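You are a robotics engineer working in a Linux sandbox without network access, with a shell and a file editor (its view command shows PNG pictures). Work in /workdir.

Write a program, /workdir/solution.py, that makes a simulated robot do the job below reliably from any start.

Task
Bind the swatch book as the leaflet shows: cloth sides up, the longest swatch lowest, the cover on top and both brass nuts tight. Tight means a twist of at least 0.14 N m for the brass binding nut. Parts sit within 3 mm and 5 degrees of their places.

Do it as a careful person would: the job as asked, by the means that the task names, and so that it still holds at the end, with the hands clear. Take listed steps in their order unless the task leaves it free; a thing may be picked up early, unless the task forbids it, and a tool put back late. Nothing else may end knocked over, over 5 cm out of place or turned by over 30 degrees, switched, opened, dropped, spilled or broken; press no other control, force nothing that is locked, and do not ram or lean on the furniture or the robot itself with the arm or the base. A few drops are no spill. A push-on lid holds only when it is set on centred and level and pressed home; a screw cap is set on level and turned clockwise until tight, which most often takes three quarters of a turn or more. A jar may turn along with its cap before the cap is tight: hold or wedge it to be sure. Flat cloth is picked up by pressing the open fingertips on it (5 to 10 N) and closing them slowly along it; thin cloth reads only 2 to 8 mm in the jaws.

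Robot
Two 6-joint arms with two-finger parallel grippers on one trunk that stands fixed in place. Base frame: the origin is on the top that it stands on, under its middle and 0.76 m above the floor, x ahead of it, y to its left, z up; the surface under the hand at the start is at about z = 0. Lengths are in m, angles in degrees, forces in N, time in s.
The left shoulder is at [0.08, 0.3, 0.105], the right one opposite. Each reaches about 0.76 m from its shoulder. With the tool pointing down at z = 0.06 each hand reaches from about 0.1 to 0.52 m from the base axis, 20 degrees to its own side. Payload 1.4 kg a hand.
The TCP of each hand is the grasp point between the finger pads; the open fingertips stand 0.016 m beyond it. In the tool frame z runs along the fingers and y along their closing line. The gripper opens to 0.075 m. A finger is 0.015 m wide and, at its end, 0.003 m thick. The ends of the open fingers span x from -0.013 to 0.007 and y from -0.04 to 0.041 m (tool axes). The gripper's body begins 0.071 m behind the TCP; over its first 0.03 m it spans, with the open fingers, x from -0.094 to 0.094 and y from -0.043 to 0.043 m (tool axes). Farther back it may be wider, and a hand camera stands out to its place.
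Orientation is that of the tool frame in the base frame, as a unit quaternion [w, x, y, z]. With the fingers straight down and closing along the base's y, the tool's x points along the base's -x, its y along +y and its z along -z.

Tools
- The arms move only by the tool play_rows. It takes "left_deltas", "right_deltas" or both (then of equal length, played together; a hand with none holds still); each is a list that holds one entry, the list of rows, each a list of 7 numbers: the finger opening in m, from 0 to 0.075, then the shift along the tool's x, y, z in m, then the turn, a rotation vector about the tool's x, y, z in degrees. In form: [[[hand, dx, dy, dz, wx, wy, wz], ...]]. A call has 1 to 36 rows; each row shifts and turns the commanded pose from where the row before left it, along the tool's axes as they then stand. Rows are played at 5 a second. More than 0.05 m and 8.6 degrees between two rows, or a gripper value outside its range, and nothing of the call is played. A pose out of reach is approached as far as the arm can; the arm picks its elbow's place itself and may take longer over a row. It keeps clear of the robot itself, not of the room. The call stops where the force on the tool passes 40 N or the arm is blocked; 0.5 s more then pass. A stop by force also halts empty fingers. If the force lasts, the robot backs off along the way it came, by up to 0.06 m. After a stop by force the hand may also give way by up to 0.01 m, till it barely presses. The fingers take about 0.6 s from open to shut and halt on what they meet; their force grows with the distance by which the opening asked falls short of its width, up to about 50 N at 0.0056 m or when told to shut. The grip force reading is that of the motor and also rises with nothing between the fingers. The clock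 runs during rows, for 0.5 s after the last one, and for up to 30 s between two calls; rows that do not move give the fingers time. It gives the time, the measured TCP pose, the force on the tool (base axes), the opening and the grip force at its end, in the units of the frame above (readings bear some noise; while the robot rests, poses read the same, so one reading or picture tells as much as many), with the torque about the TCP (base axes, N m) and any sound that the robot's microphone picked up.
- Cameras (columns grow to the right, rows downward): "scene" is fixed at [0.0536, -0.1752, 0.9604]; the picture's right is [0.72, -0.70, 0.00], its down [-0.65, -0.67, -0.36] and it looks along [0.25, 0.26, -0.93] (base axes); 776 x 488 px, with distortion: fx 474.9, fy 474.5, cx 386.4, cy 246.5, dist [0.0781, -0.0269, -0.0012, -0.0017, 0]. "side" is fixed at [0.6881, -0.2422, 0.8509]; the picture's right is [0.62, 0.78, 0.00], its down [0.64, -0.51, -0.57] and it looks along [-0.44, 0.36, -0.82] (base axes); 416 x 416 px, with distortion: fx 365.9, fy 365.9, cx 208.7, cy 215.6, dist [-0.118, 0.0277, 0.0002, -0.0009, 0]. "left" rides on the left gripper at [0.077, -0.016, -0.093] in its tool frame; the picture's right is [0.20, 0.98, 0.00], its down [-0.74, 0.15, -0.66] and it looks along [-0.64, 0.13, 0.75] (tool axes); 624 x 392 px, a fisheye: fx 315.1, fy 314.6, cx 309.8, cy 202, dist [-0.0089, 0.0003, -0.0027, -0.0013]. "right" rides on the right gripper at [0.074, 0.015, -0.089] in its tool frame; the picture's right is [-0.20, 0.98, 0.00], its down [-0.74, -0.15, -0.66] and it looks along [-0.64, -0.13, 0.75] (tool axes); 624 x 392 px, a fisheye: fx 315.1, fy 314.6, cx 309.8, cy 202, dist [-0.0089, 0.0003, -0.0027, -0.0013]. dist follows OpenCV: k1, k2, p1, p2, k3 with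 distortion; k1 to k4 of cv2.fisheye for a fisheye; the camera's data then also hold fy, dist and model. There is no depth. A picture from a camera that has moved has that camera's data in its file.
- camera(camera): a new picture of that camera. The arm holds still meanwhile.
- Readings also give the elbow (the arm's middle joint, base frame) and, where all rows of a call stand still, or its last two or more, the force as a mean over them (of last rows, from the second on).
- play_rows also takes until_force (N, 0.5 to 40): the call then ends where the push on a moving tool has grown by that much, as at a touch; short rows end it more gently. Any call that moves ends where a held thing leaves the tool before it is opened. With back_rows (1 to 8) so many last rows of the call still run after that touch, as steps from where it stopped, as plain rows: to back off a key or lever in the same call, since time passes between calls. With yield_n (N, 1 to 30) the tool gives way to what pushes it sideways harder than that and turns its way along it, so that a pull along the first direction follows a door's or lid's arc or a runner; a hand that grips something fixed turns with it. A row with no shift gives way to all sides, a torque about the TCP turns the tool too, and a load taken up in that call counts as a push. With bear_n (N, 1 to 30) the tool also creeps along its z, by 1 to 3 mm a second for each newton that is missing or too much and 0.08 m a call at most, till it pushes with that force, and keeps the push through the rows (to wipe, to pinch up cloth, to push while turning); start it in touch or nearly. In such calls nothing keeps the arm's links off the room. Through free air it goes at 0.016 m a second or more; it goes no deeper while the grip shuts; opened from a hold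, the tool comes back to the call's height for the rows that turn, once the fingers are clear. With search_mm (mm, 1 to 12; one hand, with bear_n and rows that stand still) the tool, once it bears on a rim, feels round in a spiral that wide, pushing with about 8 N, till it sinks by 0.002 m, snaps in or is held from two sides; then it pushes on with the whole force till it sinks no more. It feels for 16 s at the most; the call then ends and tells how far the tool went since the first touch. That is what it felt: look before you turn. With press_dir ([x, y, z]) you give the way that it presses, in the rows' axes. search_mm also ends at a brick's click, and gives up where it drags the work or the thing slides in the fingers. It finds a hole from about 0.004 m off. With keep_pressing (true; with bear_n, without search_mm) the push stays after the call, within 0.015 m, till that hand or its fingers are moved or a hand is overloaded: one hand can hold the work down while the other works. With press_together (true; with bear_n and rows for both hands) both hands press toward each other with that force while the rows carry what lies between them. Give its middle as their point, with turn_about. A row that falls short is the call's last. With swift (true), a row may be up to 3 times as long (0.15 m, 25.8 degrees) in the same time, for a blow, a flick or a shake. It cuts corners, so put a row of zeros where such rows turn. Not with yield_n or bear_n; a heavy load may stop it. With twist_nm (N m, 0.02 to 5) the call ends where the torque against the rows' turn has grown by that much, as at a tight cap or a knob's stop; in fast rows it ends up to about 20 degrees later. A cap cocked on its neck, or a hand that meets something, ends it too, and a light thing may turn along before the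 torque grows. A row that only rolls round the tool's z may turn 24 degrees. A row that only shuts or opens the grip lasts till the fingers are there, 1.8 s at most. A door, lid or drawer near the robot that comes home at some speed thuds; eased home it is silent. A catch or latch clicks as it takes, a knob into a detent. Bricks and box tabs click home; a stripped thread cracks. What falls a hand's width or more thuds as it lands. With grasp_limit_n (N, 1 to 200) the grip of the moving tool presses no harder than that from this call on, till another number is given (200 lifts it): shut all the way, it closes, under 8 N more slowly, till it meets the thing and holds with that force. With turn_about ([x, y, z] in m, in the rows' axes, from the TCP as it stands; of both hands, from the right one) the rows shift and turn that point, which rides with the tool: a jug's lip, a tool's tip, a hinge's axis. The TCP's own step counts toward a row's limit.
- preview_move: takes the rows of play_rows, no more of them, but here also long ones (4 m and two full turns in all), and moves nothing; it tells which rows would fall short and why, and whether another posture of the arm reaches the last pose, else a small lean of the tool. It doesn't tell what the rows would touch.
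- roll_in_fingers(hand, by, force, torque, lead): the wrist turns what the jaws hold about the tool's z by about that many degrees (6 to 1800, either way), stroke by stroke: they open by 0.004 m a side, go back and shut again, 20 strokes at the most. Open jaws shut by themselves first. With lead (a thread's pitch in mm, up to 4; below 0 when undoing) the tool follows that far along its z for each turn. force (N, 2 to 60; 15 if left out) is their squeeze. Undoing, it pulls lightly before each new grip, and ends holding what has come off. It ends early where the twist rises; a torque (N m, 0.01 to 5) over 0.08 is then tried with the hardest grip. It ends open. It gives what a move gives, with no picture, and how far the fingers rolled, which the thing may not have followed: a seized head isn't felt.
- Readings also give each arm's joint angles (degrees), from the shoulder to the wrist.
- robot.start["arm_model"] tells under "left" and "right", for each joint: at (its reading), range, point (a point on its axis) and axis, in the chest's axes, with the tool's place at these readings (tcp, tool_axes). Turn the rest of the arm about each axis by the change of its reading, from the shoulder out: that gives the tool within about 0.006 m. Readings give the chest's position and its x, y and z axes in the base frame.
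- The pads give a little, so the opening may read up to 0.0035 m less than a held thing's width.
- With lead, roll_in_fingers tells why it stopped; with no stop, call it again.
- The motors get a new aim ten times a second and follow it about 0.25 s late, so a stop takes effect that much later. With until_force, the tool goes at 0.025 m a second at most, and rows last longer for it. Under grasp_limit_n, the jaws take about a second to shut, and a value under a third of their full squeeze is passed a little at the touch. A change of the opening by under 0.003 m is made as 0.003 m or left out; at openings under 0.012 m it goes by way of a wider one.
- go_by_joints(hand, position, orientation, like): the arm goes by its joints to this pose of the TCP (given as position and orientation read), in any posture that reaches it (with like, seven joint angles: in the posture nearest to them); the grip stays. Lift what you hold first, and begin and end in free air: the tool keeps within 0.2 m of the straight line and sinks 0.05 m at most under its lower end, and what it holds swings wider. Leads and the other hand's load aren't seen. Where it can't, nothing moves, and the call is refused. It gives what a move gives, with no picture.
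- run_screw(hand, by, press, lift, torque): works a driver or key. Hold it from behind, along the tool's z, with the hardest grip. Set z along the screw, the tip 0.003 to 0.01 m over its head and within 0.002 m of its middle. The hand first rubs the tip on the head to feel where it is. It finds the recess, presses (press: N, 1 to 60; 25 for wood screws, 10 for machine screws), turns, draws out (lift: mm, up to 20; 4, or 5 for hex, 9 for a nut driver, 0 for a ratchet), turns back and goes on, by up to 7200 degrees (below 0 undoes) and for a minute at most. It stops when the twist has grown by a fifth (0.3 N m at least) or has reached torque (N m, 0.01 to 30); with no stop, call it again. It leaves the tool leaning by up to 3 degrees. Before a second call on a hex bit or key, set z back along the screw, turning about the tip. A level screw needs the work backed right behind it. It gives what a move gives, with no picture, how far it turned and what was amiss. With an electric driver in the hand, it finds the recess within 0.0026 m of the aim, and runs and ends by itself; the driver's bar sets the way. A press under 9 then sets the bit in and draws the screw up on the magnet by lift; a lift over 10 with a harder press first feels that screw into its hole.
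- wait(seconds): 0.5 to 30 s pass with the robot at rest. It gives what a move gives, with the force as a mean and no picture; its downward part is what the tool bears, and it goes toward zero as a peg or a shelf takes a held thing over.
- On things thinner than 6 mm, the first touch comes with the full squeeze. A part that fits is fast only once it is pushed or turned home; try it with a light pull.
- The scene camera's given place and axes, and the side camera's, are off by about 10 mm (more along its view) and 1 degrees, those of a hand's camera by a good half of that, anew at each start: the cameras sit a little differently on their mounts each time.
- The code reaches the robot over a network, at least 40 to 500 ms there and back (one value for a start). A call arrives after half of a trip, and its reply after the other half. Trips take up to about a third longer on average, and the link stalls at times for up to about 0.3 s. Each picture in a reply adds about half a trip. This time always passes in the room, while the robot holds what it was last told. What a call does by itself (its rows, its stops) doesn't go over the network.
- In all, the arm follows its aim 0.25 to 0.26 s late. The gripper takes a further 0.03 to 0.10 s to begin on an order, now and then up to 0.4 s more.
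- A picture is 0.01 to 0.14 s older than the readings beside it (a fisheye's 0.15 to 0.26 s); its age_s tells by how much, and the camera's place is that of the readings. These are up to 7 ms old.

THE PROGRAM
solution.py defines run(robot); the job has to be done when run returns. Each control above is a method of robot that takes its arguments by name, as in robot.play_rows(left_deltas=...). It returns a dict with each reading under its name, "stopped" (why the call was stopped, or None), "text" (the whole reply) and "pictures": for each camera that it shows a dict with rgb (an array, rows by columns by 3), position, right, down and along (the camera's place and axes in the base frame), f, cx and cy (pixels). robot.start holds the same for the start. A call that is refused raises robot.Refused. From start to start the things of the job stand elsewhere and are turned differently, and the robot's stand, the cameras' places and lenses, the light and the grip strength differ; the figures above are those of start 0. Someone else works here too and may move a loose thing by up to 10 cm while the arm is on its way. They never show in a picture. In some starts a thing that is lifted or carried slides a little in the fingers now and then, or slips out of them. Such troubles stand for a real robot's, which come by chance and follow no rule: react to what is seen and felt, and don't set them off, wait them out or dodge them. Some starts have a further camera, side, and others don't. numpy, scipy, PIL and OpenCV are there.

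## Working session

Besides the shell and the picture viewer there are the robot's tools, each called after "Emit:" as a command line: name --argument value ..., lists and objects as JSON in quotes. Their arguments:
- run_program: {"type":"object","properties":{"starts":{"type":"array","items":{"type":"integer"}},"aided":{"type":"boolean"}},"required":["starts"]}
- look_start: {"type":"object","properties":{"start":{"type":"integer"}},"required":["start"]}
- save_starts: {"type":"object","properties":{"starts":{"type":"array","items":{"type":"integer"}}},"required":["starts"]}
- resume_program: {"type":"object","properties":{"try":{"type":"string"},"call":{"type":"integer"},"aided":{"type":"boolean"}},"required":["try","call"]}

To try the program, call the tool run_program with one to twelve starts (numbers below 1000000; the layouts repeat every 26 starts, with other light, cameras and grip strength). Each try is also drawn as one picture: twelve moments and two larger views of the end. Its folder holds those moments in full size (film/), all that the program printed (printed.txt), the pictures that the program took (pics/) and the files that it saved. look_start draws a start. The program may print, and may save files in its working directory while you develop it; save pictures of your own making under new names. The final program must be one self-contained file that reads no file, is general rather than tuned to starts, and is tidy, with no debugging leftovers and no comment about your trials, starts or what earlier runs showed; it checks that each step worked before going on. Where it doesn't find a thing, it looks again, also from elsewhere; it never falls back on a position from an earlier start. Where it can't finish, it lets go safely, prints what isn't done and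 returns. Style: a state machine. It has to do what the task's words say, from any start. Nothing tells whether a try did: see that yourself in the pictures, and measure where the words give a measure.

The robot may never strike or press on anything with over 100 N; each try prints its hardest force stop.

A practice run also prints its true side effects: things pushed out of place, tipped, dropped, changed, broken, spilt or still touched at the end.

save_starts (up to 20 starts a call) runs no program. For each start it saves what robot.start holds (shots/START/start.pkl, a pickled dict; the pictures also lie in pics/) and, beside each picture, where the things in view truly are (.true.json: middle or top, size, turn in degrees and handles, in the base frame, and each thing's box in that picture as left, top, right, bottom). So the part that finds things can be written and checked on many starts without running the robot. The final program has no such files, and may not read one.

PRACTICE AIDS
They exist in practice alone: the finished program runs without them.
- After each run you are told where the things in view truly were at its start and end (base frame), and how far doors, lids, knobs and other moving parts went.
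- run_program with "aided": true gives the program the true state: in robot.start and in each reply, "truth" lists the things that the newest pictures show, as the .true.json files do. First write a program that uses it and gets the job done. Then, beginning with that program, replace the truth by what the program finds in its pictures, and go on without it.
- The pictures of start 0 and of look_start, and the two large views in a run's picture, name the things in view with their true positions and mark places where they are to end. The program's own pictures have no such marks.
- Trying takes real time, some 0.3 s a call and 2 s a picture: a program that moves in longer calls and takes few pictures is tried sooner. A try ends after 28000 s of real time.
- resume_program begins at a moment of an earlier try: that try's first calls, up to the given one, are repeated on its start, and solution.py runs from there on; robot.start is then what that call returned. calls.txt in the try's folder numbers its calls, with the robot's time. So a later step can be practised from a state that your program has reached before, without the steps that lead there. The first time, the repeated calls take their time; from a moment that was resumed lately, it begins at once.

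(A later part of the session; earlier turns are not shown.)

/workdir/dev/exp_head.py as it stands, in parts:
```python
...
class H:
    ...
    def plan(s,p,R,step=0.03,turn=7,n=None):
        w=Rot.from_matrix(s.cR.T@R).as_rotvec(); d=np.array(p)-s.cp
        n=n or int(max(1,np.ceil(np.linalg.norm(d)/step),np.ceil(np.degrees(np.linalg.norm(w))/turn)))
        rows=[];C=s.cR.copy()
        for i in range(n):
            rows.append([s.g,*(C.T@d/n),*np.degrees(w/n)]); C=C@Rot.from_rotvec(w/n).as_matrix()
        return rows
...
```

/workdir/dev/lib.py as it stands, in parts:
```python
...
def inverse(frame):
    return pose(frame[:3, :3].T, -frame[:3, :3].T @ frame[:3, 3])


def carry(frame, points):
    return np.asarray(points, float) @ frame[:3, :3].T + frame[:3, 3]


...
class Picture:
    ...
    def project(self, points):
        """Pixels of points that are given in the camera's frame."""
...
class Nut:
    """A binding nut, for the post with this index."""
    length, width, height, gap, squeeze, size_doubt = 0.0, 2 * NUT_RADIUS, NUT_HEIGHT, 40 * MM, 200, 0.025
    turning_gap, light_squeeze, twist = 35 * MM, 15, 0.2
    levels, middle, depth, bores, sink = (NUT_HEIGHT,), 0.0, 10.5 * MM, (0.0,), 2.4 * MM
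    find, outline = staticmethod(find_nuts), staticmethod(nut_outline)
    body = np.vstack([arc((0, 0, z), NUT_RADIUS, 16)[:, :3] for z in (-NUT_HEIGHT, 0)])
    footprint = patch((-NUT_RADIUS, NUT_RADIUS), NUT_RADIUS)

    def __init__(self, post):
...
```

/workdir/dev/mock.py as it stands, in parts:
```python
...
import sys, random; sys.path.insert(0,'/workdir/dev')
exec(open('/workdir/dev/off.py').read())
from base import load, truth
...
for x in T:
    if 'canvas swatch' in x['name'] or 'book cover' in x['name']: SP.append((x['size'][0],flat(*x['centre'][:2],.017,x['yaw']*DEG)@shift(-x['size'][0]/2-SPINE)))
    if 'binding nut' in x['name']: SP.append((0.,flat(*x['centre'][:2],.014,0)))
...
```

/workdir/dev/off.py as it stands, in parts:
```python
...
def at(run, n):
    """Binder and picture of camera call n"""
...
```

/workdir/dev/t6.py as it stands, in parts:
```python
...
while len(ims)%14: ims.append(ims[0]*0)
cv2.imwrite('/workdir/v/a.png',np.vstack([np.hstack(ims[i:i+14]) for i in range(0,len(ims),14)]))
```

```bash
cd /workdir && grep -n -B4 -A2 'leant' runs/015_start*/log.txt | cut -c1-220; sed -n '/choose \[8\]/,$p' runs/015_start18/log.txt | grep -v -E '^ +(nut|turned|held|book|settled)' | grep -v -E 'wind_back|run_down' | cut -c1-220
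```

```text
runs/015_start18/log.txt-302-    DONE the first nut
runs/015_start18/log.txt-303- 551.7 #318 choose [10] left
runs/015_start18/log.txt-304-    plan right (491.9 -145.3 14.0 yaw -90.0 tilt 0.0 0.0) S 0 via (165.0 160.0 14.0 yaw -28.9 tilt 0.0 0.0)
runs/015_start18/log.txt-305- 551.7 #319 approach [10] left
runs/015_start18/log.txt:306:    ! 321 play_rows {} the right forearm leant on something, up to 5 N
runs/015_start18/log.txt-307-    seen 0@(467,-151,14,-0)
runs/015_start18/log.txt-308-    measure (467.1 -151.3 7.0 yaw -0.0 tilt 0.0 0.0) rim:47/48 bore:20/20 wall:20/22 TRUE(281 237 54 yaw 2 tilt 0) TRUE(483 -150 7 yaw 104 tilt 0)
runs/015_start18/log.txt-309-    plan right (467.1 -151.3 14.0 yaw 90.0 tilt 0.0 0.0) S 0 via (165.0 160.0 14.0 yaw -28.9 tilt 0.0 0.0)
runs/015_start18/log.txt-310- 574.3 #323 approach [10] right
runs/015_start18/log.txt:311:    ! 324 play_rows {} the right forearm leant on something, up to 5 N
runs/015_start18/log.txt-312-    seen 0@(462,-152,14,-0)
runs/015_start18/log.txt-313-    measure (462.0 -151.7 7.0 yaw -0.0 tilt 0.0 0.0) rim:47/48 bore:19/20 wall:21/22 TRUE(281 237 54 yaw 2 tilt 0) TRUE(483 -150 7 yaw 104 tilt 0)
runs/015_start18/log.txt-314-    plan right (462.0 -151.7 14.0 yaw 90.0 tilt 0.0 0.0) S 0 via (165.0 160.0 14.0 yaw -28.9 tilt 0.0 0.0)
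runs/015_start18/log.txt-315- 612.1 #326 grasp [10] right
runs/015_start18/log.txt:316:    ! 327 play_rows {} the right forearm leant on something, up to 8 N
runs/015_start18/log.txt-317-    measure (459.8 -153.8 7.0 yaw 90.0 tilt 0.0 0.0) rim:47/48 bore:17/20 wall:21/22 TRUE(281 237 54 yaw 2 tilt 0) TRUE(483 -150 7 yaw 104 tilt 0)
runs/015_start18/log.txt-318- 649.3 #331 set_down [10] right
 371.2 #226 choose [8] left
    plan left (405.8 202.1 17.0 yaw -92.0 tilt 0.0 0.0) S 0 
 371.2 #226 approach [8] left
    seen 
  SETBACK it is not where it was seen
 373.8 #228 recover [8] left
    seen 86@(427,206,16,-90)
 376.2 #231 choose [8] left
    plan left (426.6 205.6 16.0 yaw -89.5 tilt 0.8 -0.5) S 0 
 376.2 #231 approach [8] left
    seen 86@(427,206,15,-90)
    measure (426.0 197.1 14.3 yaw -90.1 tilt 0.0 0.0) spine:16/18 near:25/25 far:24/25 hole 0:16/20 hole 1:20/20 end:14/14 TRUE(427 204 15 yaw -89 tilt 0)
    plan left (426.0 203.6 16.3 yaw -90.1 tilt 0.0 0.0) S 0 
 378.4 #233 grasp [8] left
    measure (424.7 192.7 14.2 yaw -90.5 tilt 0.0 0.0) spine:18/18 near:25/25 far:25/25 hole 0:13/20 hole 1:19/20 end:14/14 TRUE(427 204 15 yaw -89 tilt 0)
 386.6 #238 line_up [8] left
 390.6 #242 thread [8] left
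 400.1 #250 lay_down [8] left
 403.3 #253 inspect [8] left
    flat True spine:11/18 near:25/25 far:25/25 hole 0:13/20 hole 1:14/20 end:13/14 [-0.1 0.1 -0.3 | -0.1 0.1 0.1] TRUE(279 207 45 yaw -90 tilt 0)
    DONE the cover
 405.6 #255 choose [9] left
    plan left (186.2 212.5 14.0 yaw -90.0 tilt 0.0 0.0) S 0 
 405.6 #257 approach [9] left
    seen 
  SETBACK it is not where it was seen
 409.8 #259 recover [9] left
    seen 0@(182,204,15,-0)
 412.2 #262 choose [9] left
    plan left (182.4 204.4 15.2 yaw 90.0 tilt 0.0 0.0) S 0 
 412.2 #263 approach [9] left
    seen 0@(183,204,14,-0)
    measure (182.8 204.6 7.0 yaw -0.0 tilt 0.0 0.0) rim:48/48 bore:13/20 wall:21/22 TRUE(184 208 7 yaw 9 tilt 0) TRUE(483 -150 7 yaw 104 tilt 0)
    plan left (182.8 204.6 14.0 yaw 90.0 tilt 0.0 0.0) S 0 
 420.2 #266 grasp [9] left
    measure (182.6 204.1 7.0 yaw 90.0 tilt 0.0 0.0) rim:48/48 bore:15/20 wall:19/22 TRUE(184 208 7 yaw 9 tilt 0) TRUE(483 -150 7 yaw 104 tilt 0)
 427.8 #271 line_up [9] left
 431.7 #275 thread [9] left
 440.5 #283 start_nut [9] left
 525.5 #310 tighten [9] left
 539.7 #314 tighten [9] left
    ! 315 play_rows {'grasp_limit_n': 200, 'twist_nm': 0.2} stopped in row 19 (left hand): the torque grew by the amount asked; the commanded pose is now the measured one
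 548.7 #315 check_nut [9] left
    DONE the first nut
 551.7 #318 choose [10] left
    plan right (491.9 -145.3 14.0 yaw -90.0 tilt 0.0 0.0) S 0 via (165.0 160.0 14.0 yaw -28.9 tilt 0.0 0.0)
 551.7 #319 approach [10] left
    ! 321 play_rows {} the right forearm leant on something, up to 5 N
    seen 0@(467,-151,14,-0)
    measure (467.1 -151.3 7.0 yaw -0.0 tilt 0.0 0.0) rim:47/48 bore:20/20 wall:20/22 TRUE(281 237 54 yaw 2 tilt 0) TRUE(483 -150 7 yaw 104 tilt 0)
    plan right (467.1 -151.3 14.0 yaw 90.0 tilt 0.0 0.0) S 0 via (165.0 160.0 14.0 yaw -28.9 tilt 0.0 0.0)
 574.3 #323 approach [10] right
    ! 324 play_rows {} the right forearm leant on something, up to 5 N
    seen 0@(462,-152,14,-0)
    measure (462.0 -151.7 7.0 yaw -0.0 tilt 0.0 0.0) rim:47/48 bore:19/20 wall:21/22 TRUE(281 237 54 yaw 2 tilt 0) TRUE(483 -150 7 yaw 104 tilt 0)
    plan right (462.0 -151.7 14.0 yaw 90.0 tilt 0.0 0.0) S 0 via (165.0 160.0 14.0 yaw -28.9 tilt 0.0 0.0)
 612.1 #326 grasp [10] right
    ! 327 play_rows {} the right forearm leant on something, up to 8 N
    measure (459.8 -153.8 7.0 yaw 90.0 tilt 0.0 0.0) rim:47/48 bore:17/20 wall:21/22 TRUE(281 237 54 yaw 2 tilt 0) TRUE(483 -150 7 yaw 104 tilt 0)
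 649.3 #331 set_down [10] right
    seen 0@(177,159,19,0)
 664.8 #340 choose [10] right
    plan left (177.0 158.9 18.9 yaw -90.0 tilt 0.0 0.0) S 0 
 664.8 #341 approach [10] right
    seen 0@(197,152,17,-0)
    measure (197.9 150.8 7.1 yaw -0.0 tilt 0.0 0.0) rim:48/48 bore:18/20 wall:18/22 TRUE(281 238 54 yaw 3 tilt 0) TRUE(200 156 7 yaw -11 tilt 0)
    plan left (197.9 150.8 14.1 yaw -150.0 tilt 0.0 0.0) S 0 
 674.9 #345 approach [10] left
    seen 
  SETBACK it is not where it was seen
 678.8 #347 recover [10] left
    seen 
 681.2 #350 choose [10] left
 681.2 #350 survey [10] left
    seen 
    seen 
    seen 0@(198,155,16,-0)
 691.4 #356 choose [10] left
    plan left (198.1 154.7 14.0 yaw -150.0 tilt 0.0 0.0) S 0 
 691.4 #357 approach [10] left
    seen 
  SETBACK it is not where it was seen
 696.3 #359 recover [10] left
    seen 
 698.8 #362 choose [10] left
 698.8 #362 survey [10] left
    seen 
    seen 
    seen 0@(198,155,18,-0)
 708.2 #368 choose [10] left
    plan left (198.2 154.7 14.0 yaw -150.0 tilt 0.0 0.0) S 0 
 708.2 #369 approach [10] left
    seen 0@(210,210,16,0)
 711.9 #371 choose [10] left
    plan left (209.8 209.8 15.6 yaw 0.0 tilt 0.0 0.0) S 0 
 711.9 #372 approach [10] left
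    seen 0@(209,211,16,0)
    measure (209.9 210.9 7.0 yaw 0.0 tilt 0.0 0.0) rim:47/48 bore:15/20 wall:22/22 TRUE(281 238 54 yaw 3 tilt 0) TRUE(210 215 7 yaw -11 tilt 0)
    plan left (209.9 210.9 14.0 yaw 0.0 tilt 0.0 0.0) S 0 
 719.2 #375 grasp [10] left
    measure (210.2 210.9 7.1 yaw 0.0 tilt 0.0 0.0) rim:42/48 bore:9/20 wall:20/22 TRUE(281 238 54 yaw 3 tilt 0) TRUE(210 215 7 yaw -11 tilt 0)
 726.8 #380 line_up [10] left
 732.1 #384 thread [10] left
 741.1 #392 start_nut [10] left
 825.6 #419 tighten [10] left
 842.2 #423 tighten [10] left
    ! 424 play_rows {'grasp_limit_n': 200, 'twist_nm': 0.2} stopped in row 19 (left hand): the torque grew by the amount asked; the commanded pose is now the measured one
  EXPERIMENT 0.2
    ! 428 play_rows {'grasp_limit_n': 200, 'twist_nm': 0.2} stopped in row 4 (left hand): the torque grew by the amount asked; the commanded pose is now the measured one
  EXPERIMENT 0.3
    ! 432 play_rows {'grasp_limit_n': 200, 'twist_nm': 0.3} stopped in row 5 (left hand): the torque grew by the amount asked; the commanded pose is now the measured one
  EXPERIMENT 0.45
  EXPERIMENT 0.8
 893.6 #441 check_nut [10] left
    DONE the second nut
 896.6 #444 choose [11] left
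 896.6 #444 finish [11] left
END 902.4 445 previews 16 todo 0
```

View /workdir/runs/015_start18/film.png

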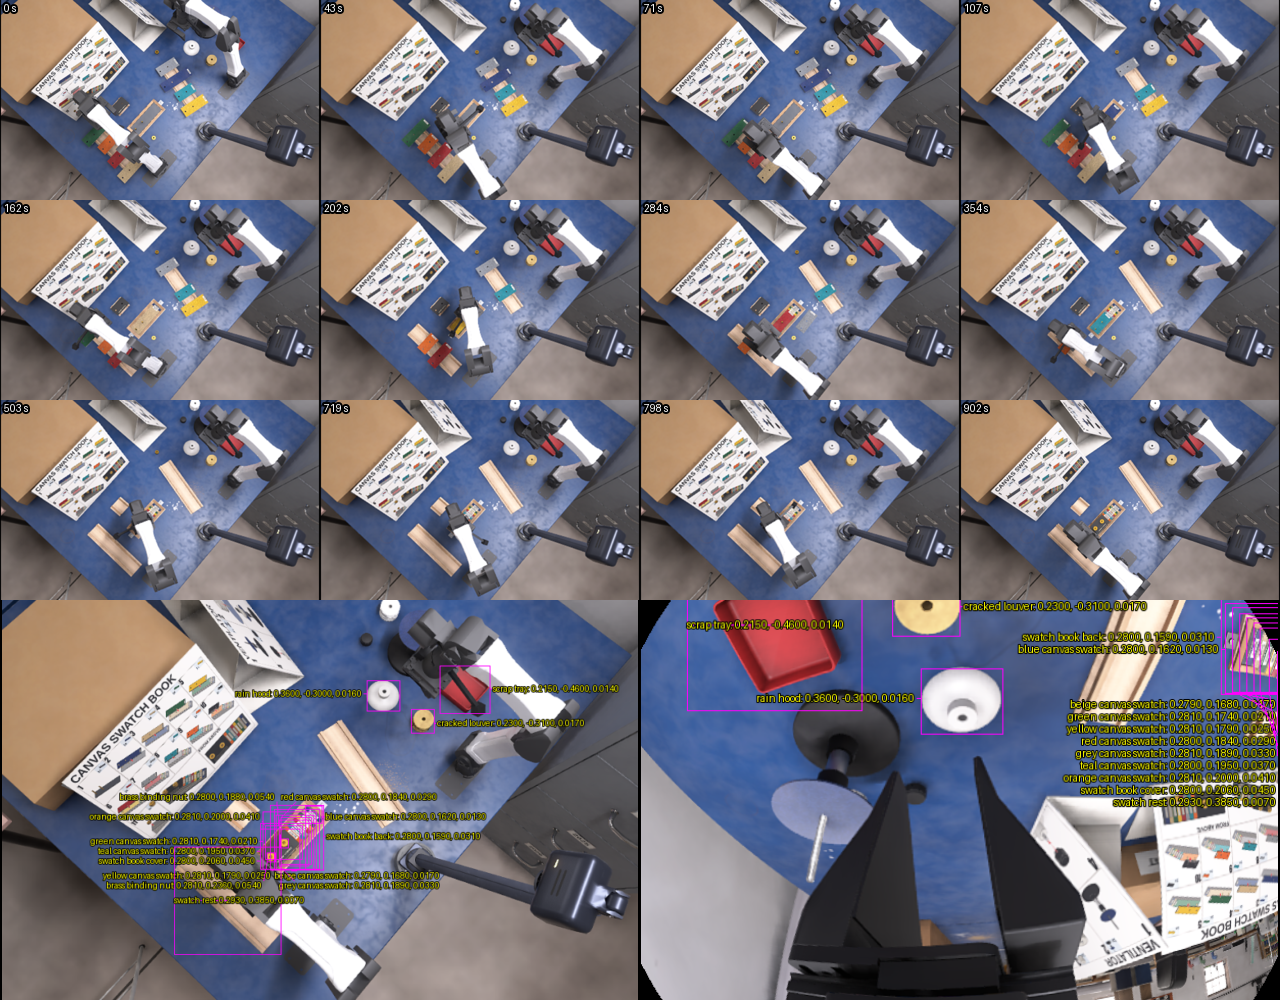

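```bash
cd /workdir && for s in 21 18 0; do echo == $s; sed -n '/start_nut \[10\]/,$p' runs/015_start$s/log.txt | sed -n '/tighten/,$p' | grep -E 'turned|EXPER|    !|nut (True|False)' | cut -c1-190 | sed 's/stopped in row/row/; s/; the commanded.*//; s/rim:.*TRUE/TRUE/'; done; grep -il 'crack\|sound' runs/015_*/log.txt
```

```text
== 21
    turned False 5.31 (-0.5 -0.3 0.5 yaw -58.9 tilt -0.4 0.4) j6 -96 F [ 0.8  -1.37  1.91] M [-0.02, 0.1, 0.05] op 19.5 57.7
    nut True (0.1 0.1 0.2 yaw 0.0 tilt 0.0 0.0) in hand [-0.   -1.7   5.34] TRUE(280 90 54 yaw -77 tilt 0)
    ! 464 play_rows {'grasp_limit_n': 200, 'twist_nm': 0.2} row 19 (left hand): the torque grew by the amount asked
    turned True 5.56 (1.9 -1.2 0.7 yaw 52.1 tilt -0.5 0.5) j6 6 F [ 0.6 -0.6 -0.1] M [0.07, 0.03, -0.1] op 19.2 57.9
  EXPERIMENT 0.2
    nut True (0.5 0.3 0.0 yaw -0.0 tilt 0.0 0.0) in hand [-0.77 -0.11  5.41] TRUE(280 89 54 yaw -173 tilt 0)
    ! 468 play_rows {'grasp_limit_n': 200, 'twist_nm': 0.2} row 4 (left hand): the torque grew by the amount asked
    turned True 5.57 (0.7 -0.0 0.4 yaw 142.4 tilt 0.0 -0.2) j6 89 F [ 3.9 -1.8  0.9] M [-0.03, -0.13, -0.24] op 19.2 57.3
  EXPERIMENT 0.3
    nut True (0.8 0.1 -0.2 yaw -0.0 tilt 0.0 0.0) in hand [ 0.23 -0.8   5.52] TRUE(280 89 54 yaw -173 tilt 0)
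    ! 472 play_rows {'grasp_limit_n': 200, 'twist_nm': 0.3} row 5 (left hand): the torque grew by the amount asked
    turned True 5.61 (1.7 0.2 0.1 yaw 133.2 tilt -0.2 0.2) j6 80 F [ 1.4 -0.3  0.7] M [0.11, -0.01, -0.08] op 19.2 58.3
  EXPERIMENT 0.45
    nut True (1.1 0.4 -0.4 yaw 0.0 tilt 0.0 0.0) in hand [-0.76  0.21  5.31] TRUE(281 88 54 yaw 179 tilt 0)
    ! 476 play_rows {'grasp_limit_n': 200, 'twist_nm': 0.45} row 8 (left hand): the torque grew by the amount asked
    turned True 5.70 (1.5 1.3 -0.5 yaw 118.9 tilt -0.1 0.0) j6 66 F [ 2.9 -0.9  0.8] M [-0.14, -0.04, -0.15] op 19.2 57.8
  EXPERIMENT 0.8
    nut True (1.0 0.6 -0.3 yaw 0.0 tilt 0.0 0.0) in hand [0.1  0.81 4.99] TRUE(281 88 54 yaw 167 tilt 0)
    turned False 6.22 (1.0 0.0 -1.0 yaw -57.4 tilt -0.4 0.7) j6 -94 F [ 0.36 -1.92  2.39] M [-0.13, -0.01, 0.25] op 19.5 58.1
    nut True (-0.2 -0.3 1.5 yaw 0.0 tilt 0.0 0.0) in hand [ 0.58 -1.7   1.58] TRUE(280 89 54 yaw 159 tilt 0)
== 18
    turned False 5.19 (1.3 -0.8 0.5 yaw -39.7 tilt 0.1 -0.2) j6 -93 F [ 2.01 -0.08  1.36] M [-0.12, 0.01, 0.04] op 19.4 50.6
    nut True (0.2 -0.2 0.3 yaw 0.0 tilt 0.0 0.0) in hand [-0.56 -0.06  4.61] TRUE(280 189 54 yaw 156 tilt 0)
    ! 424 play_rows {'grasp_limit_n': 200, 'twist_nm': 0.2} row 19 (left hand): the torque grew by the amount asked
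    turned True 5.44 (0.8 -0.9 -0.1 yaw 68.0 tilt -0.2 -0.0) j6 4 F [-0.4  0.4 -0.6] M [0.02, 0.05, -0.1] op 19.4 51.5
  EXPERIMENT 0.2
    nut True (0.3 -0.5 0.1 yaw -0.0 tilt 0.0 0.0) in hand [ 0.02 -0.6   5.1 ] TRUE(280 189 54 yaw 57 tilt 0)
    ! 428 play_rows {'grasp_limit_n': 200, 'twist_nm': 0.2} row 4 (left hand): the torque grew by the amount asked
    turned True 5.47 (1.3 -0.8 0.1 yaw 158.9 tilt -0.0 0.4) j6 86 F [3.9 0.8 1.9] M [-0.01, -0.01, -0.26] op 19.4 51.1
  EXPERIMENT 0.3
    nut True (1.2 -0.8 -0.5 yaw -0.0 tilt 0.0 0.0) in hand [0.11 0.49 6.3 ] TRUE(280 188 54 yaw 54 tilt 0)
    ! 432 play_rows {'grasp_limit_n': 200, 'twist_nm': 0.3} row 5 (left hand): the torque grew by the amount asked
    turned True 5.51 (1.8 0.0 -0.6 yaw 151.3 tilt 0.1 0.3) j6 78 F [1.1 1.  0.9] M [0.04, -0.05, -0.04] op 19.4 51.0
  EXPERIMENT 0.45
    nut True (1.0 0.3 -0.5 yaw 0.0 tilt 0.0 0.0) in hand [-0.43 -1.08  6.72] TRUE(281 188 54 yaw 48 tilt 0)
    turned False 6.03 (2.4 -1.1 -1.3 yaw -38.8 tilt -0.4 -0.0) j6 -91 F [ 1.36 -2.03  1.75] M [-0.11, -0.03, 0.25] op 19.4 50.9
  EXPERIMENT 0.8
    nut True (0.7 0.0 -0.4 yaw 0.0 tilt 0.0 0.0) in hand [-2.07  0.15  5.7 ] TRUE(280 188 54 yaw 38 tilt 0)
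    turned False 6.54 (3.1 -1.6 -1.1 yaw -39.2 tilt -1.0 -0.0) j6 -92 F [ 1.36 -1.97  1.62] M [-0.09, 0.07, 0.23] op 19.4 51.0
    nut True (0.1 -0.0 1.3 yaw 0.0 tilt 0.0 0.0) in hand [-0.87 -0.35  3.01] TRUE(280 188 54 yaw 36 tilt 0)
== 0
    turned False 5.31 (0.4 1.9 1.2 yaw -57.2 tilt -0.3 -0.0) j6 -96 F [ 1.52 -2.33  1.61] M [0.02, 0.08, 0.1] op 19.4 50.3
    nut True (0.1 1.9 0.8 yaw 0.0 tilt 0.0 0.0) in hand [-0.56 -0.85  5.46] TRUE(281 136 54 yaw 107 tilt 0)
    ! 474 play_rows {'grasp_limit_n': 200, 'twist_nm': 0.2} row 19 (left hand): the torque grew by the amount asked
    turned True 5.56 (0.2 0.2 0.4 yaw 53.3 tilt -0.0 0.2) j6 6 F [-0.9  1.2  0.7] M [-0.08, 0.03, -0.12] op 19.4 50.1
  EXPERIMENT 0.2
    nut True (0.2 0.8 0.3 yaw 0.0 tilt 0.0 0.0) in hand [-1.63 -0.31  4.93] TRUE(279 136 54 yaw 108 tilt 0)
    ! 478 play_rows {'grasp_limit_n': 200, 'twist_nm': 0.2} row 4 (left hand): the torque grew by the amount asked
    turned True 5.58 (-0.2 1.6 0.3 yaw 142.9 tilt 0.5 0.0) j6 88 F [ 1.9 -0.5  0.2] M [-0.04, -0.06, -0.13] op 19.4 50.1
  EXPERIMENT 0.3
    nut True (0.3 1.4 0.4 yaw -0.0 tilt 0.0 0.0) in hand [-0.73  0.03  4.81] TRUE(280 136 54 yaw 108 tilt 0)
    ! 482 play_rows {'grasp_limit_n': 200, 'twist_nm': 0.3} row 5 (left hand): the torque grew by the amount asked
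    turned True 5.64 (0.1 2.5 0.2 yaw 132.4 tilt 0.1 0.2) j6 78 F [ 2.  -0.9  0.9] M [-0.04, -0.04, -0.06] op 19.4 50.1
  EXPERIMENT 0.45
    nut True (0.5 2.0 0.3 yaw 0.0 tilt 0.0 0.0) in hand [0.33 0.08 5.78] TRUE(281 136 54 yaw 107 tilt 0)
    turned False 6.16 (1.1 1.3 -0.5 yaw -55.9 tilt -0.5 0.1) j6 -95 F [ 0.93 -1.96  1.58] M [-0.06, 0.07, 0.23] op 19.4 50.1
  EXPERIMENT 0.8
    nut True (0.3 2.0 0.5 yaw 0.0 tilt 0.0 0.0) in hand [-1.33  0.39  4.54] TRUE(281 136 54 yaw 107 tilt 0)
    turned False 6.70 (1.2 0.8 0.3 yaw -56.5 tilt -0.6 0.4) j6 -96 F [ 1.08 -2.36  1.31] M [-0.01, 0.14, 0.19] op 19.4 50.4
    nut True (0.9 1.2 -0.7 yaw 0.0 tilt 0.0 0.0) in hand [-2.    0.68  4.03] TRUE(281 137 54 yaw 107 tilt 0)
```

```bash
cd /workdir && for s in 1 7 25 18; do echo == $s; grep -B4 -E 'SETBACK it is (not where|no longer)' runs/015_start$s/log.txt | grep -E 'approach|grasp|plan|SETBACK' | cut -c1-150; done; echo; sed -n '/choose \[10\]/,/start_nut \[10\]/p' runs/015_start0/log.txt | cut -c1-210
```

```text
== 1
    plan left (166.3 215.6 14.0 yaw -90.0 tilt 0.0 0.0) S 0 
 568.3 #325 approach [10] left
  SETBACK it is not where it was seen
    plan left (166.7 216.9 14.0 yaw -90.0 tilt 0.0 0.0) S 0 
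 586.5 #338 approach [10] left
  SETBACK it is not where it was seen
    plan left (166.1 216.4 14.0 yaw -90.0 tilt 0.0 0.0) S 0 
 604.3 #351 approach [10] left
  SETBACK it is not where it was seen
    plan left (166.1 215.4 14.0 yaw -90.0 tilt 0.0 0.0) S 0 
 622.5 #364 approach [10] left
  SETBACK it is not where it was seen
    plan left (166.7 217.8 14.0 yaw -90.0 tilt 0.0 0.0) S 0 
 640.1 #377 approach [10] left
  SETBACK it is not where it was seen
    plan left (167.1 216.8 14.0 yaw -90.0 tilt 0.0 0.0) S 0 
 657.7 #390 approach [10] left
  SETBACK it is not where it was seen
== 7
    plan left (158.3 62.2 14.0 yaw -90.0 tilt 0.0 0.0) S 0 
 372.1 #233 approach [9] left
  SETBACK it is not where it was seen
== 25
    plan left (387.5 153.2 14.0 yaw 90.0 tilt 0.0 0.0) S 0 
 431.2 #277 grasp [9] left
  SETBACK it is no longer under the hand
    plan left (387.5 153.2 14.0 yaw 90.0 tilt 0.0 0.0) S 0 
 570.0 #337 approach [10] left
  SETBACK it is not where it was seen
== 18
    plan left (405.8 202.1 17.0 yaw -92.0 tilt 0.0 0.0) S 0 
 371.2 #226 approach [8] left
  SETBACK it is not where it was seen
    plan left (186.2 212.5 14.0 yaw -90.0 tilt 0.0 0.0) S 0 
 405.6 #257 approach [9] left
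  SETBACK it is not where it was seen
    plan left (197.9 150.8 14.1 yaw -150.0 tilt 0.0 0.0) S 0 
 674.9 #345 approach [10] left
  SETBACK it is not where it was seen
    plan left (198.1 154.7 14.0 yaw -150.0 tilt 0.0 0.0) S 0 
 691.4 #357 approach [10] left
  SETBACK it is not where it was seen

 615.5 #323 choose [10] left
    plan left (377.7 72.3 14.0 yaw -15.0 tilt 0.0 0.0) S 0 
 615.5 #323 approach [10] left
    seen 0@(370,55,15,0)
    measure (370.1 54.8 7.0 yaw 0.0 tilt 0.0 0.0) rim:48/48 bore:19/20 wall:19/22 TRUE(370 63 7 yaw -168 tilt 0) TRUE(280 136 54 yaw 107 tilt 0)
    plan left (370.1 54.8 14.0 yaw -15.0 tilt 0.0 0.0) S 0 
 618.8 #325 grasp [10] left
    measure (369.4 52.7 7.0 yaw -15.0 tilt 0.0 0.0) rim:47/48 bore:17/20 wall:19/22 TRUE(370 63 7 yaw -168 tilt 0) TRUE(280 136 54 yaw 107 tilt 0)
 626.2 #330 line_up [10] left
    held  [-1.2 -0.3 -4.1 | -0.0 -0.4 -0.3] at [26.8 89.4 27.4 | 0.3 -0.3 76.1] rim:36/48 bore:11/20 wall:16/22 op 19.4 TRUE(371 61 79 yaw -171 tilt 0) TRUE(280 136 54 yaw 107 tilt 0)
    held  [-1.0 -0.4 -3.6 | 0.1 -1.0 -0.3] at [-13.0 6.7 24.4 | 0.8 0.1 150.3] rim:38/48 bore:18/20 wall:17/22 op 19.4 TRUE(286 102 76 yaw -99 tilt 0) TRUE(280 136 54 yaw 107 tilt 0)
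    book (281.2 105.7 0.0 yaw -91.8 tilt 0.0 0.0) back [0.4 -1.0 0.0 | 0.0 0.0 0.6] inner:0/0 outer:47/47 | spine:9/9 near:25/25 far:17/17 hole 0:0/0 hole 1:10/20 end:14/14 | post 1:18/32 BACK(280 59 yaw -90)
 631.5 #334 thread [10] left
    held  [-1.1 -0.4 -3.5 | 0.1 -0.9 -0.3] at [-1.1 0.8 13.6 | 0.2 0.2 150.3] rim:38/48 bore:18/20 wall:18/22 op 19.4 TRUE(281 92 65 yaw -99 tilt 1) TRUE(280 136 54 yaw 107 tilt 0)
    book (281.1 105.4 0.0 yaw -91.8 tilt 0.0 0.0) back [0.4 -1.0 0.0 | 0.0 0.0 0.6] inner:2/2 outer:37/37 | spine:7/7 near:25/25 far:16/17 hole 0:0/0 hole 1:2/10 end:14/14 | post 1:0/0 BACK(280 59 yaw -90)
    settled [-0.4 -0.0 0.7 | -0.1 0.0 -0.0] trim [-0.16 -0.11 -0.09  0.31  0.2  -0.01]
    held  [-1.2 -0.4 -3.4 | 0.0 -0.8 -0.3] at [0.0 0.4 12.0 | -0.3 -0.4 150.3] rim:39/48 bore:18/20 wall:15/22 op 19.4 TRUE(280 91 64 yaw -99 tilt 1) TRUE(280 136 54 yaw 107 tilt 0)
    held  [-1.4 -0.4 -3.4 | -0.0 -2.3 -0.3] at [0.5 0.3 8.5 | 1.0 -1.5 150.5] rim:38/48 bore:18/20 wall:16/22 op 19.4 TRUE(279 89 60 yaw -100 tilt 1) TRUE(279 137 54 yaw 107 tilt 1)
    held  [-1.3 -0.4 -3.6 | 0.0 -2.5 -0.3] at [-0.2 -0.5 14.7 | 0.9 -0.6 150.4] rim:37/48 bore:18/20 wall:16/22 op 19.4 TRUE(279 90 66 yaw -100 tilt 0) TRUE(279 138 54 yaw 107 tilt 0)
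    book (280.3 104.5 0.0 yaw -92.1 tilt 0.0 0.0) back [0.4 -1.0 0.0 | 0.0 0.0 0.6] inner:0/0 outer:38/38 | spine:6/6 near:25/25 far:12/16 hole 0:0/0 hole 1:0/0 end:13/14 | post 1:0/0 BACK(279 61 yaw -90)
    settled [0.2 -0.4 0.5 | 0.0 -0.0 -0.1] trim [-0.2  -0.09 -0.13  0.28  0.1  -0.15]
    held  [-1.3 -0.4 -3.6 | 0.1 -3.7 -0.3] at [1.0 -0.4 8.0 | 1.7 -0.5 150.3] rim:37/48 bore:15/20 wall:15/22 op 19.4 TRUE(279 89 60 yaw -100 tilt 0) TRUE(279 137 54 yaw 107 tilt 0)
    held  [-1.5 -0.5 -3.3 | -0.0 -3.5 -0.3] at [1.2 -0.4 8.3 | 1.0 -1.1 150.2] rim:38/48 bore:15/20 wall:16/22 op 19.4 TRUE(279 89 60 yaw -101 tilt 0) TRUE(279 137 54 yaw 107 tilt 0)
    held  [-1.1 -0.4 -3.8 | 0.4 -3.9 -0.3] at [1.8 -0.4 14.2 | 1.3 -0.1 150.4] rim:39/48 bore:16/20 wall:14/22 op 19.4 TRUE(279 88 66 yaw -101 tilt 0) TRUE(279 138 54 yaw 107 tilt 0)
    book (280.3 104.5 0.0 yaw -92.1 tilt 0.0 0.0) back [0.4 -1.0 0.0 | 0.0 0.0 0.6] inner:0/0 outer:42/42 | spine:6/6 near:25/25 far:16/16 hole 0:0/0 hole 1:0/0 end:14/14 | post 1:0/0 BACK(279 61 yaw -90)
    settled [0.5 0.2 -0.2 | 0.0 -0.1 -0.0] trim [-0.38 -0.02 -0.2   0.26  0.01 -0.34]
    held  [-1.1 -0.4 -3.8 | 0.5 -3.7 -0.3] at [3.5 -0.7 12.1 | -0.4 -0.2 150.2] rim:39/48 bore:16/20 wall:18/22 op 19.4 TRUE(278 86 64 yaw -101 tilt 1) TRUE(279 138 54 yaw 107 tilt 0)
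    held  [-1.3 -0.4 -3.6 | 0.7 -3.9 -0.3] at [3.5 -0.4 12.3 | -0.7 -0.6 150.1] rim:41/48 bore:15/20 wall:16/22 op 19.4 TRUE(279 86 64 yaw -101 tilt 2) TRUE(279 138 54 yaw 107 tilt 0)
    held  [-1.2 -0.4 -3.7 | 0.6 -4.1 -0.3] at [-0.6 1.7 15.0 | 0.2 -0.6 150.2] rim:39/48 bore:16/20 wall:15/22 op 19.4 TRUE(281 90 67 yaw -101 tilt 1) TRUE(279 138 54 yaw 107 tilt 0)
    book (280.4 104.6 0.0 yaw -92.1 tilt 0.0 0.0) back [0.4 -1.0 0.0 | 0.0 0.0 0.6] inner:0/0 outer:47/47 | spine:7/7 near:25/25 far:17/17 hole 0:0/0 hole 1:0/1 end:14/14 | post 1:0/0 BACK(279 61 yaw -90)
    settled [0.5 -0.1 0.4 | -0.1 0.1 0.1] trim [-0.4  -0.08 -0.12  0.32  0.11 -0.26]
    held  [-1.8 -0.4 -3.5 | 0.7 -5.9 -0.3] at [-0.1 0.6 8.1 | 1.8 -0.3 150.3] rim:37/48 bore:13/20 wall:17/22 op 19.4 TRUE(280 90 60 yaw -101 tilt 0) TRUE(280 138 54 yaw 107 tilt 0)
    held  [-1.8 -0.4 -3.5 | 0.8 -5.9 -0.3] at [-0.4 0.6 8.1 | 1.9 -0.4 150.4] rim:37/48 bore:12/20 wall:17/22 op 19.4 TRUE(280 90 60 yaw -101 tilt 0) TRUE(280 138 54 yaw 107 tilt 0)
    held  [-1.9 -0.4 -3.4 | 0.8 -5.4 -0.3] at [1.7 2.4 15.8 | -0.4 -0.2 150.3] rim:38/48 bore:14/20 wall:14/22 op 19.4 TRUE(281 87 67 yaw -101 tilt 1) TRUE(280 138 54 yaw 107 tilt 0)
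    book (280.3 104.7 0.0 yaw -92.0 tilt 0.0 0.0) back [0.4 -1.0 0.0 | 0.0 0.0 0.6] inner:0/0 outer:52/52 | spine:7/7 near:25/25 far:16/17 hole 0:0/0 hole 1:0/0 end:14/14 | post 1:0/0 BACK(280 61 yaw -90)
    settled [0.1 -0.2 -0.1 | 0.2 0.2 -0.0] trim [-0.42 -0.06 -0.06  0.31  0.08 -0.27]
    held  [-1.7 -0.4 -3.6 | 0.8 -5.5 -0.4] at [2.1 1.9 12.2 | -0.5 0.0 150.3] rim:38/48 bore:12/20 wall:18/22 op 19.4 TRUE(281 88 64 yaw -101 tilt 1) TRUE(280 138 54 yaw 107 tilt 0)
    held  [-1.7 -0.4 -3.7 | 0.8 -5.7 -0.4] at [2.5 2.1 12.2 | -0.8 -0.8 150.2] rim:37/48 bore:13/20 wall:17/22 op 19.4 TRUE(281 87 64 yaw -101 tilt 2) TRUE(280 138 54 yaw 107 tilt 0)
    held  [-1.9 -0.5 -3.4 | 0.9 -5.4 -0.4] at [-0.6 -1.8 13.6 | -0.4 0.4 150.1] rim:37/48 bore:15/20 wall:14/22 op 19.4 TRUE(278 91 65 yaw -101 tilt 1) TRUE(280 138 54 yaw 107 tilt 0)
    book (280.3 104.6 0.0 yaw -92.1 tilt 0.0 0.0) back [0.4 -1.0 0.0 | 0.0 0.0 0.6] inner:0/0 outer:39/39 | spine:5/5 near:25/25 far:16/16 hole 0:0/0 hole 1:0/0 end:14/14 | post 1:0/0 BACK(280 61 yaw -90)
    settled [0.1 0.1 0.2 | -0.1 -0.0 -0.3] trim [-0.52 -0.17 -0.02  0.11  0.14 -0.51]
    held  [-2.0 -0.5 -3.2 | 0.9 -7.2 -0.4] at [0.1 0.1 9.0 | 2.2 -1.5 150.4] rim:36/48 bore:10/20 wall:17/22 op 19.4 TRUE(279 90 60 yaw -101 tilt 1) TRUE(279 138 54 yaw 107 tilt 1)
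    held  [-1.7 -0.5 -3.7 | 0.6 -8.0 -0.4] at [-0.3 0.0 8.5 | 2.5 -2.3 150.2] rim:39/48 bore:16/20 wall:18/22 op 19.4 TRUE(279 90 60 yaw -102 tilt 1) TRUE(279 138 54 yaw 107 tilt 1)
  SETBACK it does not go onto the posts
 711.3 #393 recover [10] left
 712.6 #394 set_down [10] left
    held  [-1.6 -0.4 -3.9 | 1.0 -7.6 -0.4] at [-1.0 -0.5 29.2 | 2.1 -1.4 150.3] rim:36/48 bore:15/20 wall:16/22 op 19.4 TRUE(279 90 81 yaw -102 tilt 1) TRUE(280 138 54 yaw 107 tilt 0)
    held  [-1.3 -0.2 -4.4 | 0.3 -7.8 -0.4] at [-16.7 -97.7 27.7 | -0.8 -0.4 -0.8] rim:39/48 bore:13/20 wall:16/22 op 19.4 TRUE(182 104 79 yaw 108 tilt 2) TRUE(280 138 54 yaw 107 tilt 0)
    seen 0@(182,98,17,0)
 727.9 #402 choose [10] left
    plan right (181.9 97.7 16.8 yaw 90.0 tilt 0.0 0.0) S 0 
 727.9 #402 approach [10] left
    seen 0@(177,99,17,-0)
    measure (176.8 100.7 7.1 yaw 0.0 tilt 0.0 0.0) rim:48/48 bore:20/20 wall:20/22 TRUE(183 103 7 yaw 108 tilt 0) TRUE(280 138 54 yaw 107 tilt 0)
    plan right (176.8 100.7 14.1 yaw 90.0 tilt 0.0 0.0) S 0 
 738.4 #405 grasp [10] right
    measure (175.5 101.0 7.1 yaw 90.0 tilt 0.0 0.0) rim:43/48 bore:17/20 wall:20/22 TRUE(183 103 7 yaw 108 tilt 0) TRUE(280 138 54 yaw 107 tilt 0)
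 745.9 #410 line_up [10] right
    held  [-2.8 -0.8 -1.1 | -0.2 -2.0 -0.1] at [-31.7 -92.5 28.0 | 8.3 -1.6 179.2] rim:40/48 bore:12/20 wall:20/22 op 19.1 TRUE(187 119 81 yaw 106 tilt 4) TRUE(280 138 54 yaw 107 tilt 0)
  SETBACK it has slid too far in the fingers
 745.9 #411 recover [10] right
 747.4 #412 set_down [10] right
    held  [-2.8 -0.7 -1.2 | -0.3 -2.0 -0.1] at [-36.8 -90.1 30.9 | 9.6 -2.1 178.9] rim:40/48 bore:14/20 wall:19/22 op 19.1 TRUE(188 124 84 yaw 106 tilt 4) TRUE(280 138 54 yaw 107 tilt 0)
    held  [-2.7 -0.6 -1.3 | -0.0 -2.9 -0.2] at [-18.1 -92.7 23.5 | 0.5 -0.9 59.6] rim:43/48 bore:12/20 wall:18/22 op 19.1 TRUE(185 109 77 yaw -14 tilt 1) TRUE(280 138 54 yaw 107 tilt 0)
    seen 0@(178,102,17,0)
 761.5 #420 choose [10] right
    plan left (177.7 102.2 17.2 yaw -90.0 tilt 0.0 0.0) S 0 
 761.5 #420 approach [10] right
    seen 0@(185,101,17,-0)
    measure (185.5 99.9 7.1 yaw -0.0 tilt 0.0 0.0) rim:47/48 bore:17/20 wall:18/22 TRUE(186 107 7 yaw -14 tilt 0) TRUE(280 138 54 yaw 107 tilt 0)
    plan left (185.5 99.9 14.1 yaw -90.0 tilt 0.0 0.0) S 0 
 770.9 #423 grasp [10] left
    measure (186.2 99.9 7.1 yaw -90.0 tilt 0.0 0.0) rim:47/48 bore:16/20 wall:18/22 TRUE(186 107 7 yaw -14 tilt 0) TRUE(280 138 54 yaw 107 tilt 0)
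 778.3 #428 line_up [10] left
    held  [-1.4 0.2 -0.5 | -0.5 -1.6 0.0] at [-18.6 -90.6 32.1 | -0.5 -1.3 1.3] rim:41/48 bore:12/20 wall:16/22 op 19.4 TRUE(188 107 86 yaw -13 tilt 0) TRUE(280 138 54 yaw 107 tilt 0)
    held  [-1.4 0.2 -0.5 | -0.6 -1.8 0.0] at [-12.6 7.4 25.1 | 0.1 -0.2 150.3] rim:41/48 bore:12/20 wall:15/22 op 19.4 TRUE(286 101 80 yaw 136 tilt 1) TRUE(280 138 54 yaw 107 tilt 0)
    book (280.2 104.5 0.0 yaw -92.1 tilt 0.0 0.0) back [0.4 -1.0 0.0 | 0.0 0.0 0.6] inner:0/0 outer:46/46 | spine:9/9 near:25/25 far:15/16 hole 0:0/0 hole 1:8/20 end:14/14 | post 1:18/32 BACK(280 61 yaw -90)
 786.8 #432 thread [10] left
    held  [-1.5 0.2 -0.5 | -0.5 -1.5 0.0] at [0.4 0.5 15.8 | -0.4 -0.1 150.2] rim:38/48 bore:11/20 wall:14/22 op 19.4 TRUE(280 88 70 yaw 136 tilt 1) TRUE(280 138 54 yaw 107 tilt 0)
    book (280.1 104.2 0.0 yaw -92.1 tilt 0.0 0.0) back [0.4 -1.0 0.0 | 0.0 0.0 0.6] inner:0/0 outer:37/37 | spine:7/7 near:25/25 far:16/16 hole 0:0/0 hole 1:0/6 end:14/14 | post 1:0/0 BACK(280 61 yaw -90)
    settled [0.1 -0.7 -0.8 | 0.1 -0.1 0.0] trim [-0.58 -0.05  0.42 -0.08 -0.18 -0.53]
    held  [-1.5 0.2 -0.4 | -0.5 -1.7 0.0] at [0.2 -0.3 9.2 | 0.0 -0.3 150.1] rim:39/48 bore:12/20 wall:15/22 op 19.4 TRUE(278 87 64 yaw 136 tilt 1) TRUE(280 138 54 yaw 107 tilt 0)
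    held  [-1.4 0.1 -0.3 | -0.6 -2.9 0.0] at [-1.2 0.3 5.4 | 1.5 -0.7 150.3] rim:38/48 bore:14/20 wall:17/22 op 19.4 TRUE(279 90 60 yaw 136 tilt 0) TRUE(279 138 54 yaw 107 tilt 0)
 800.4 #442 start_nut [10] left
```

```bash
cd /workdir && cat > dev/t16.py <<'E'
exec(open('/workdir/dev/off.py').read())
ims=[]
for run,n in (('015_start1',326),('015_start7',234),('015_start25',278),('015_start25',338),('015_start18',227),('015_start18',258),('015_start18',346),('015_start18',358)):
    B,p=at(run,n); im=p.data['rgb'][...,::-1].copy()
    for x in B.robot.truth:
        if 'binding nut' in x['name'] or 'book cover' in x['name']: print(run,n,x['name'],x['centre'])
    u=p.project(carry(inverse(p.eye),B.plan.frame[:3,3])); cv2.circle(im,tuple(u.astype(int).tolist()),3,(0,0,255),-1)
    im[p.clear==0]=(im[p.clear==0]*.8).astype(np.uint8); cv2.putText(im,f'{run} {n}',(100,20),0,.6,(0,255,0),2); ims.append(im)
cv2.imwrite('/workdir/v/a.png',np.vstack([np.hstack(ims[i:i+2]) for i in range(0,8,2)]))
E
python3 dev/t16.py
```

```text
015_start1 326 swatch book cover [0.28, 0.206, 0.045]
015_start1 326 brass binding nut [0.17, 0.215, 0.007]
015_start1 326 brass binding nut [0.281, 0.237, 0.054]
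015_start7 234 swatch book cover [0.28, 0.206, 0.045]
015_start7 234 brass binding nut [0.148, 0.183, 0.007]
015_start7 234 brass binding nut [0.169, 0.059, 0.007]
015_start25 278 swatch book cover [0.28, 0.058, 0.045]
015_start25 278 brass binding nut [0.335, 0.189, 0.007]
015_start25 278 brass binding nut [0.36, 0.087, 0.007]
015_start25 338 swatch book cover [0.28, 0.057, 0.045]
015_start25 338 brass binding nut [0.335, 0.189, 0.007]
015_start25 338 brass binding nut [0.28, 0.087, 0.054]
015_start18 227 swatch book cover [0.427, 0.204, 0.015]
015_start18 227 brass binding nut [0.184, 0.208, 0.007]
015_start18 227 brass binding nut [0.483, -0.15, 0.007]
015_start18 258 swatch book cover [0.279, 0.207, 0.045]
015_start18 258 brass binding nut [0.184, 0.208, 0.007]
015_start18 258 brass binding nut [0.483, -0.15, 0.007]
015_start18 346 swatch book cover [0.28, 0.207, 0.045]
015_start18 346 brass binding nut [0.281, 0.238, 0.054]
015_start18 346 brass binding nut [0.2, 0.156, 0.007]
015_start18 358 swatch book cover [0.28, 0.207, 0.045]
015_start18 358 brass binding nut [0.281, 0.238, 0.054]
015_start18 358 brass binding nut [0.2, 0.156, 0.007]
```

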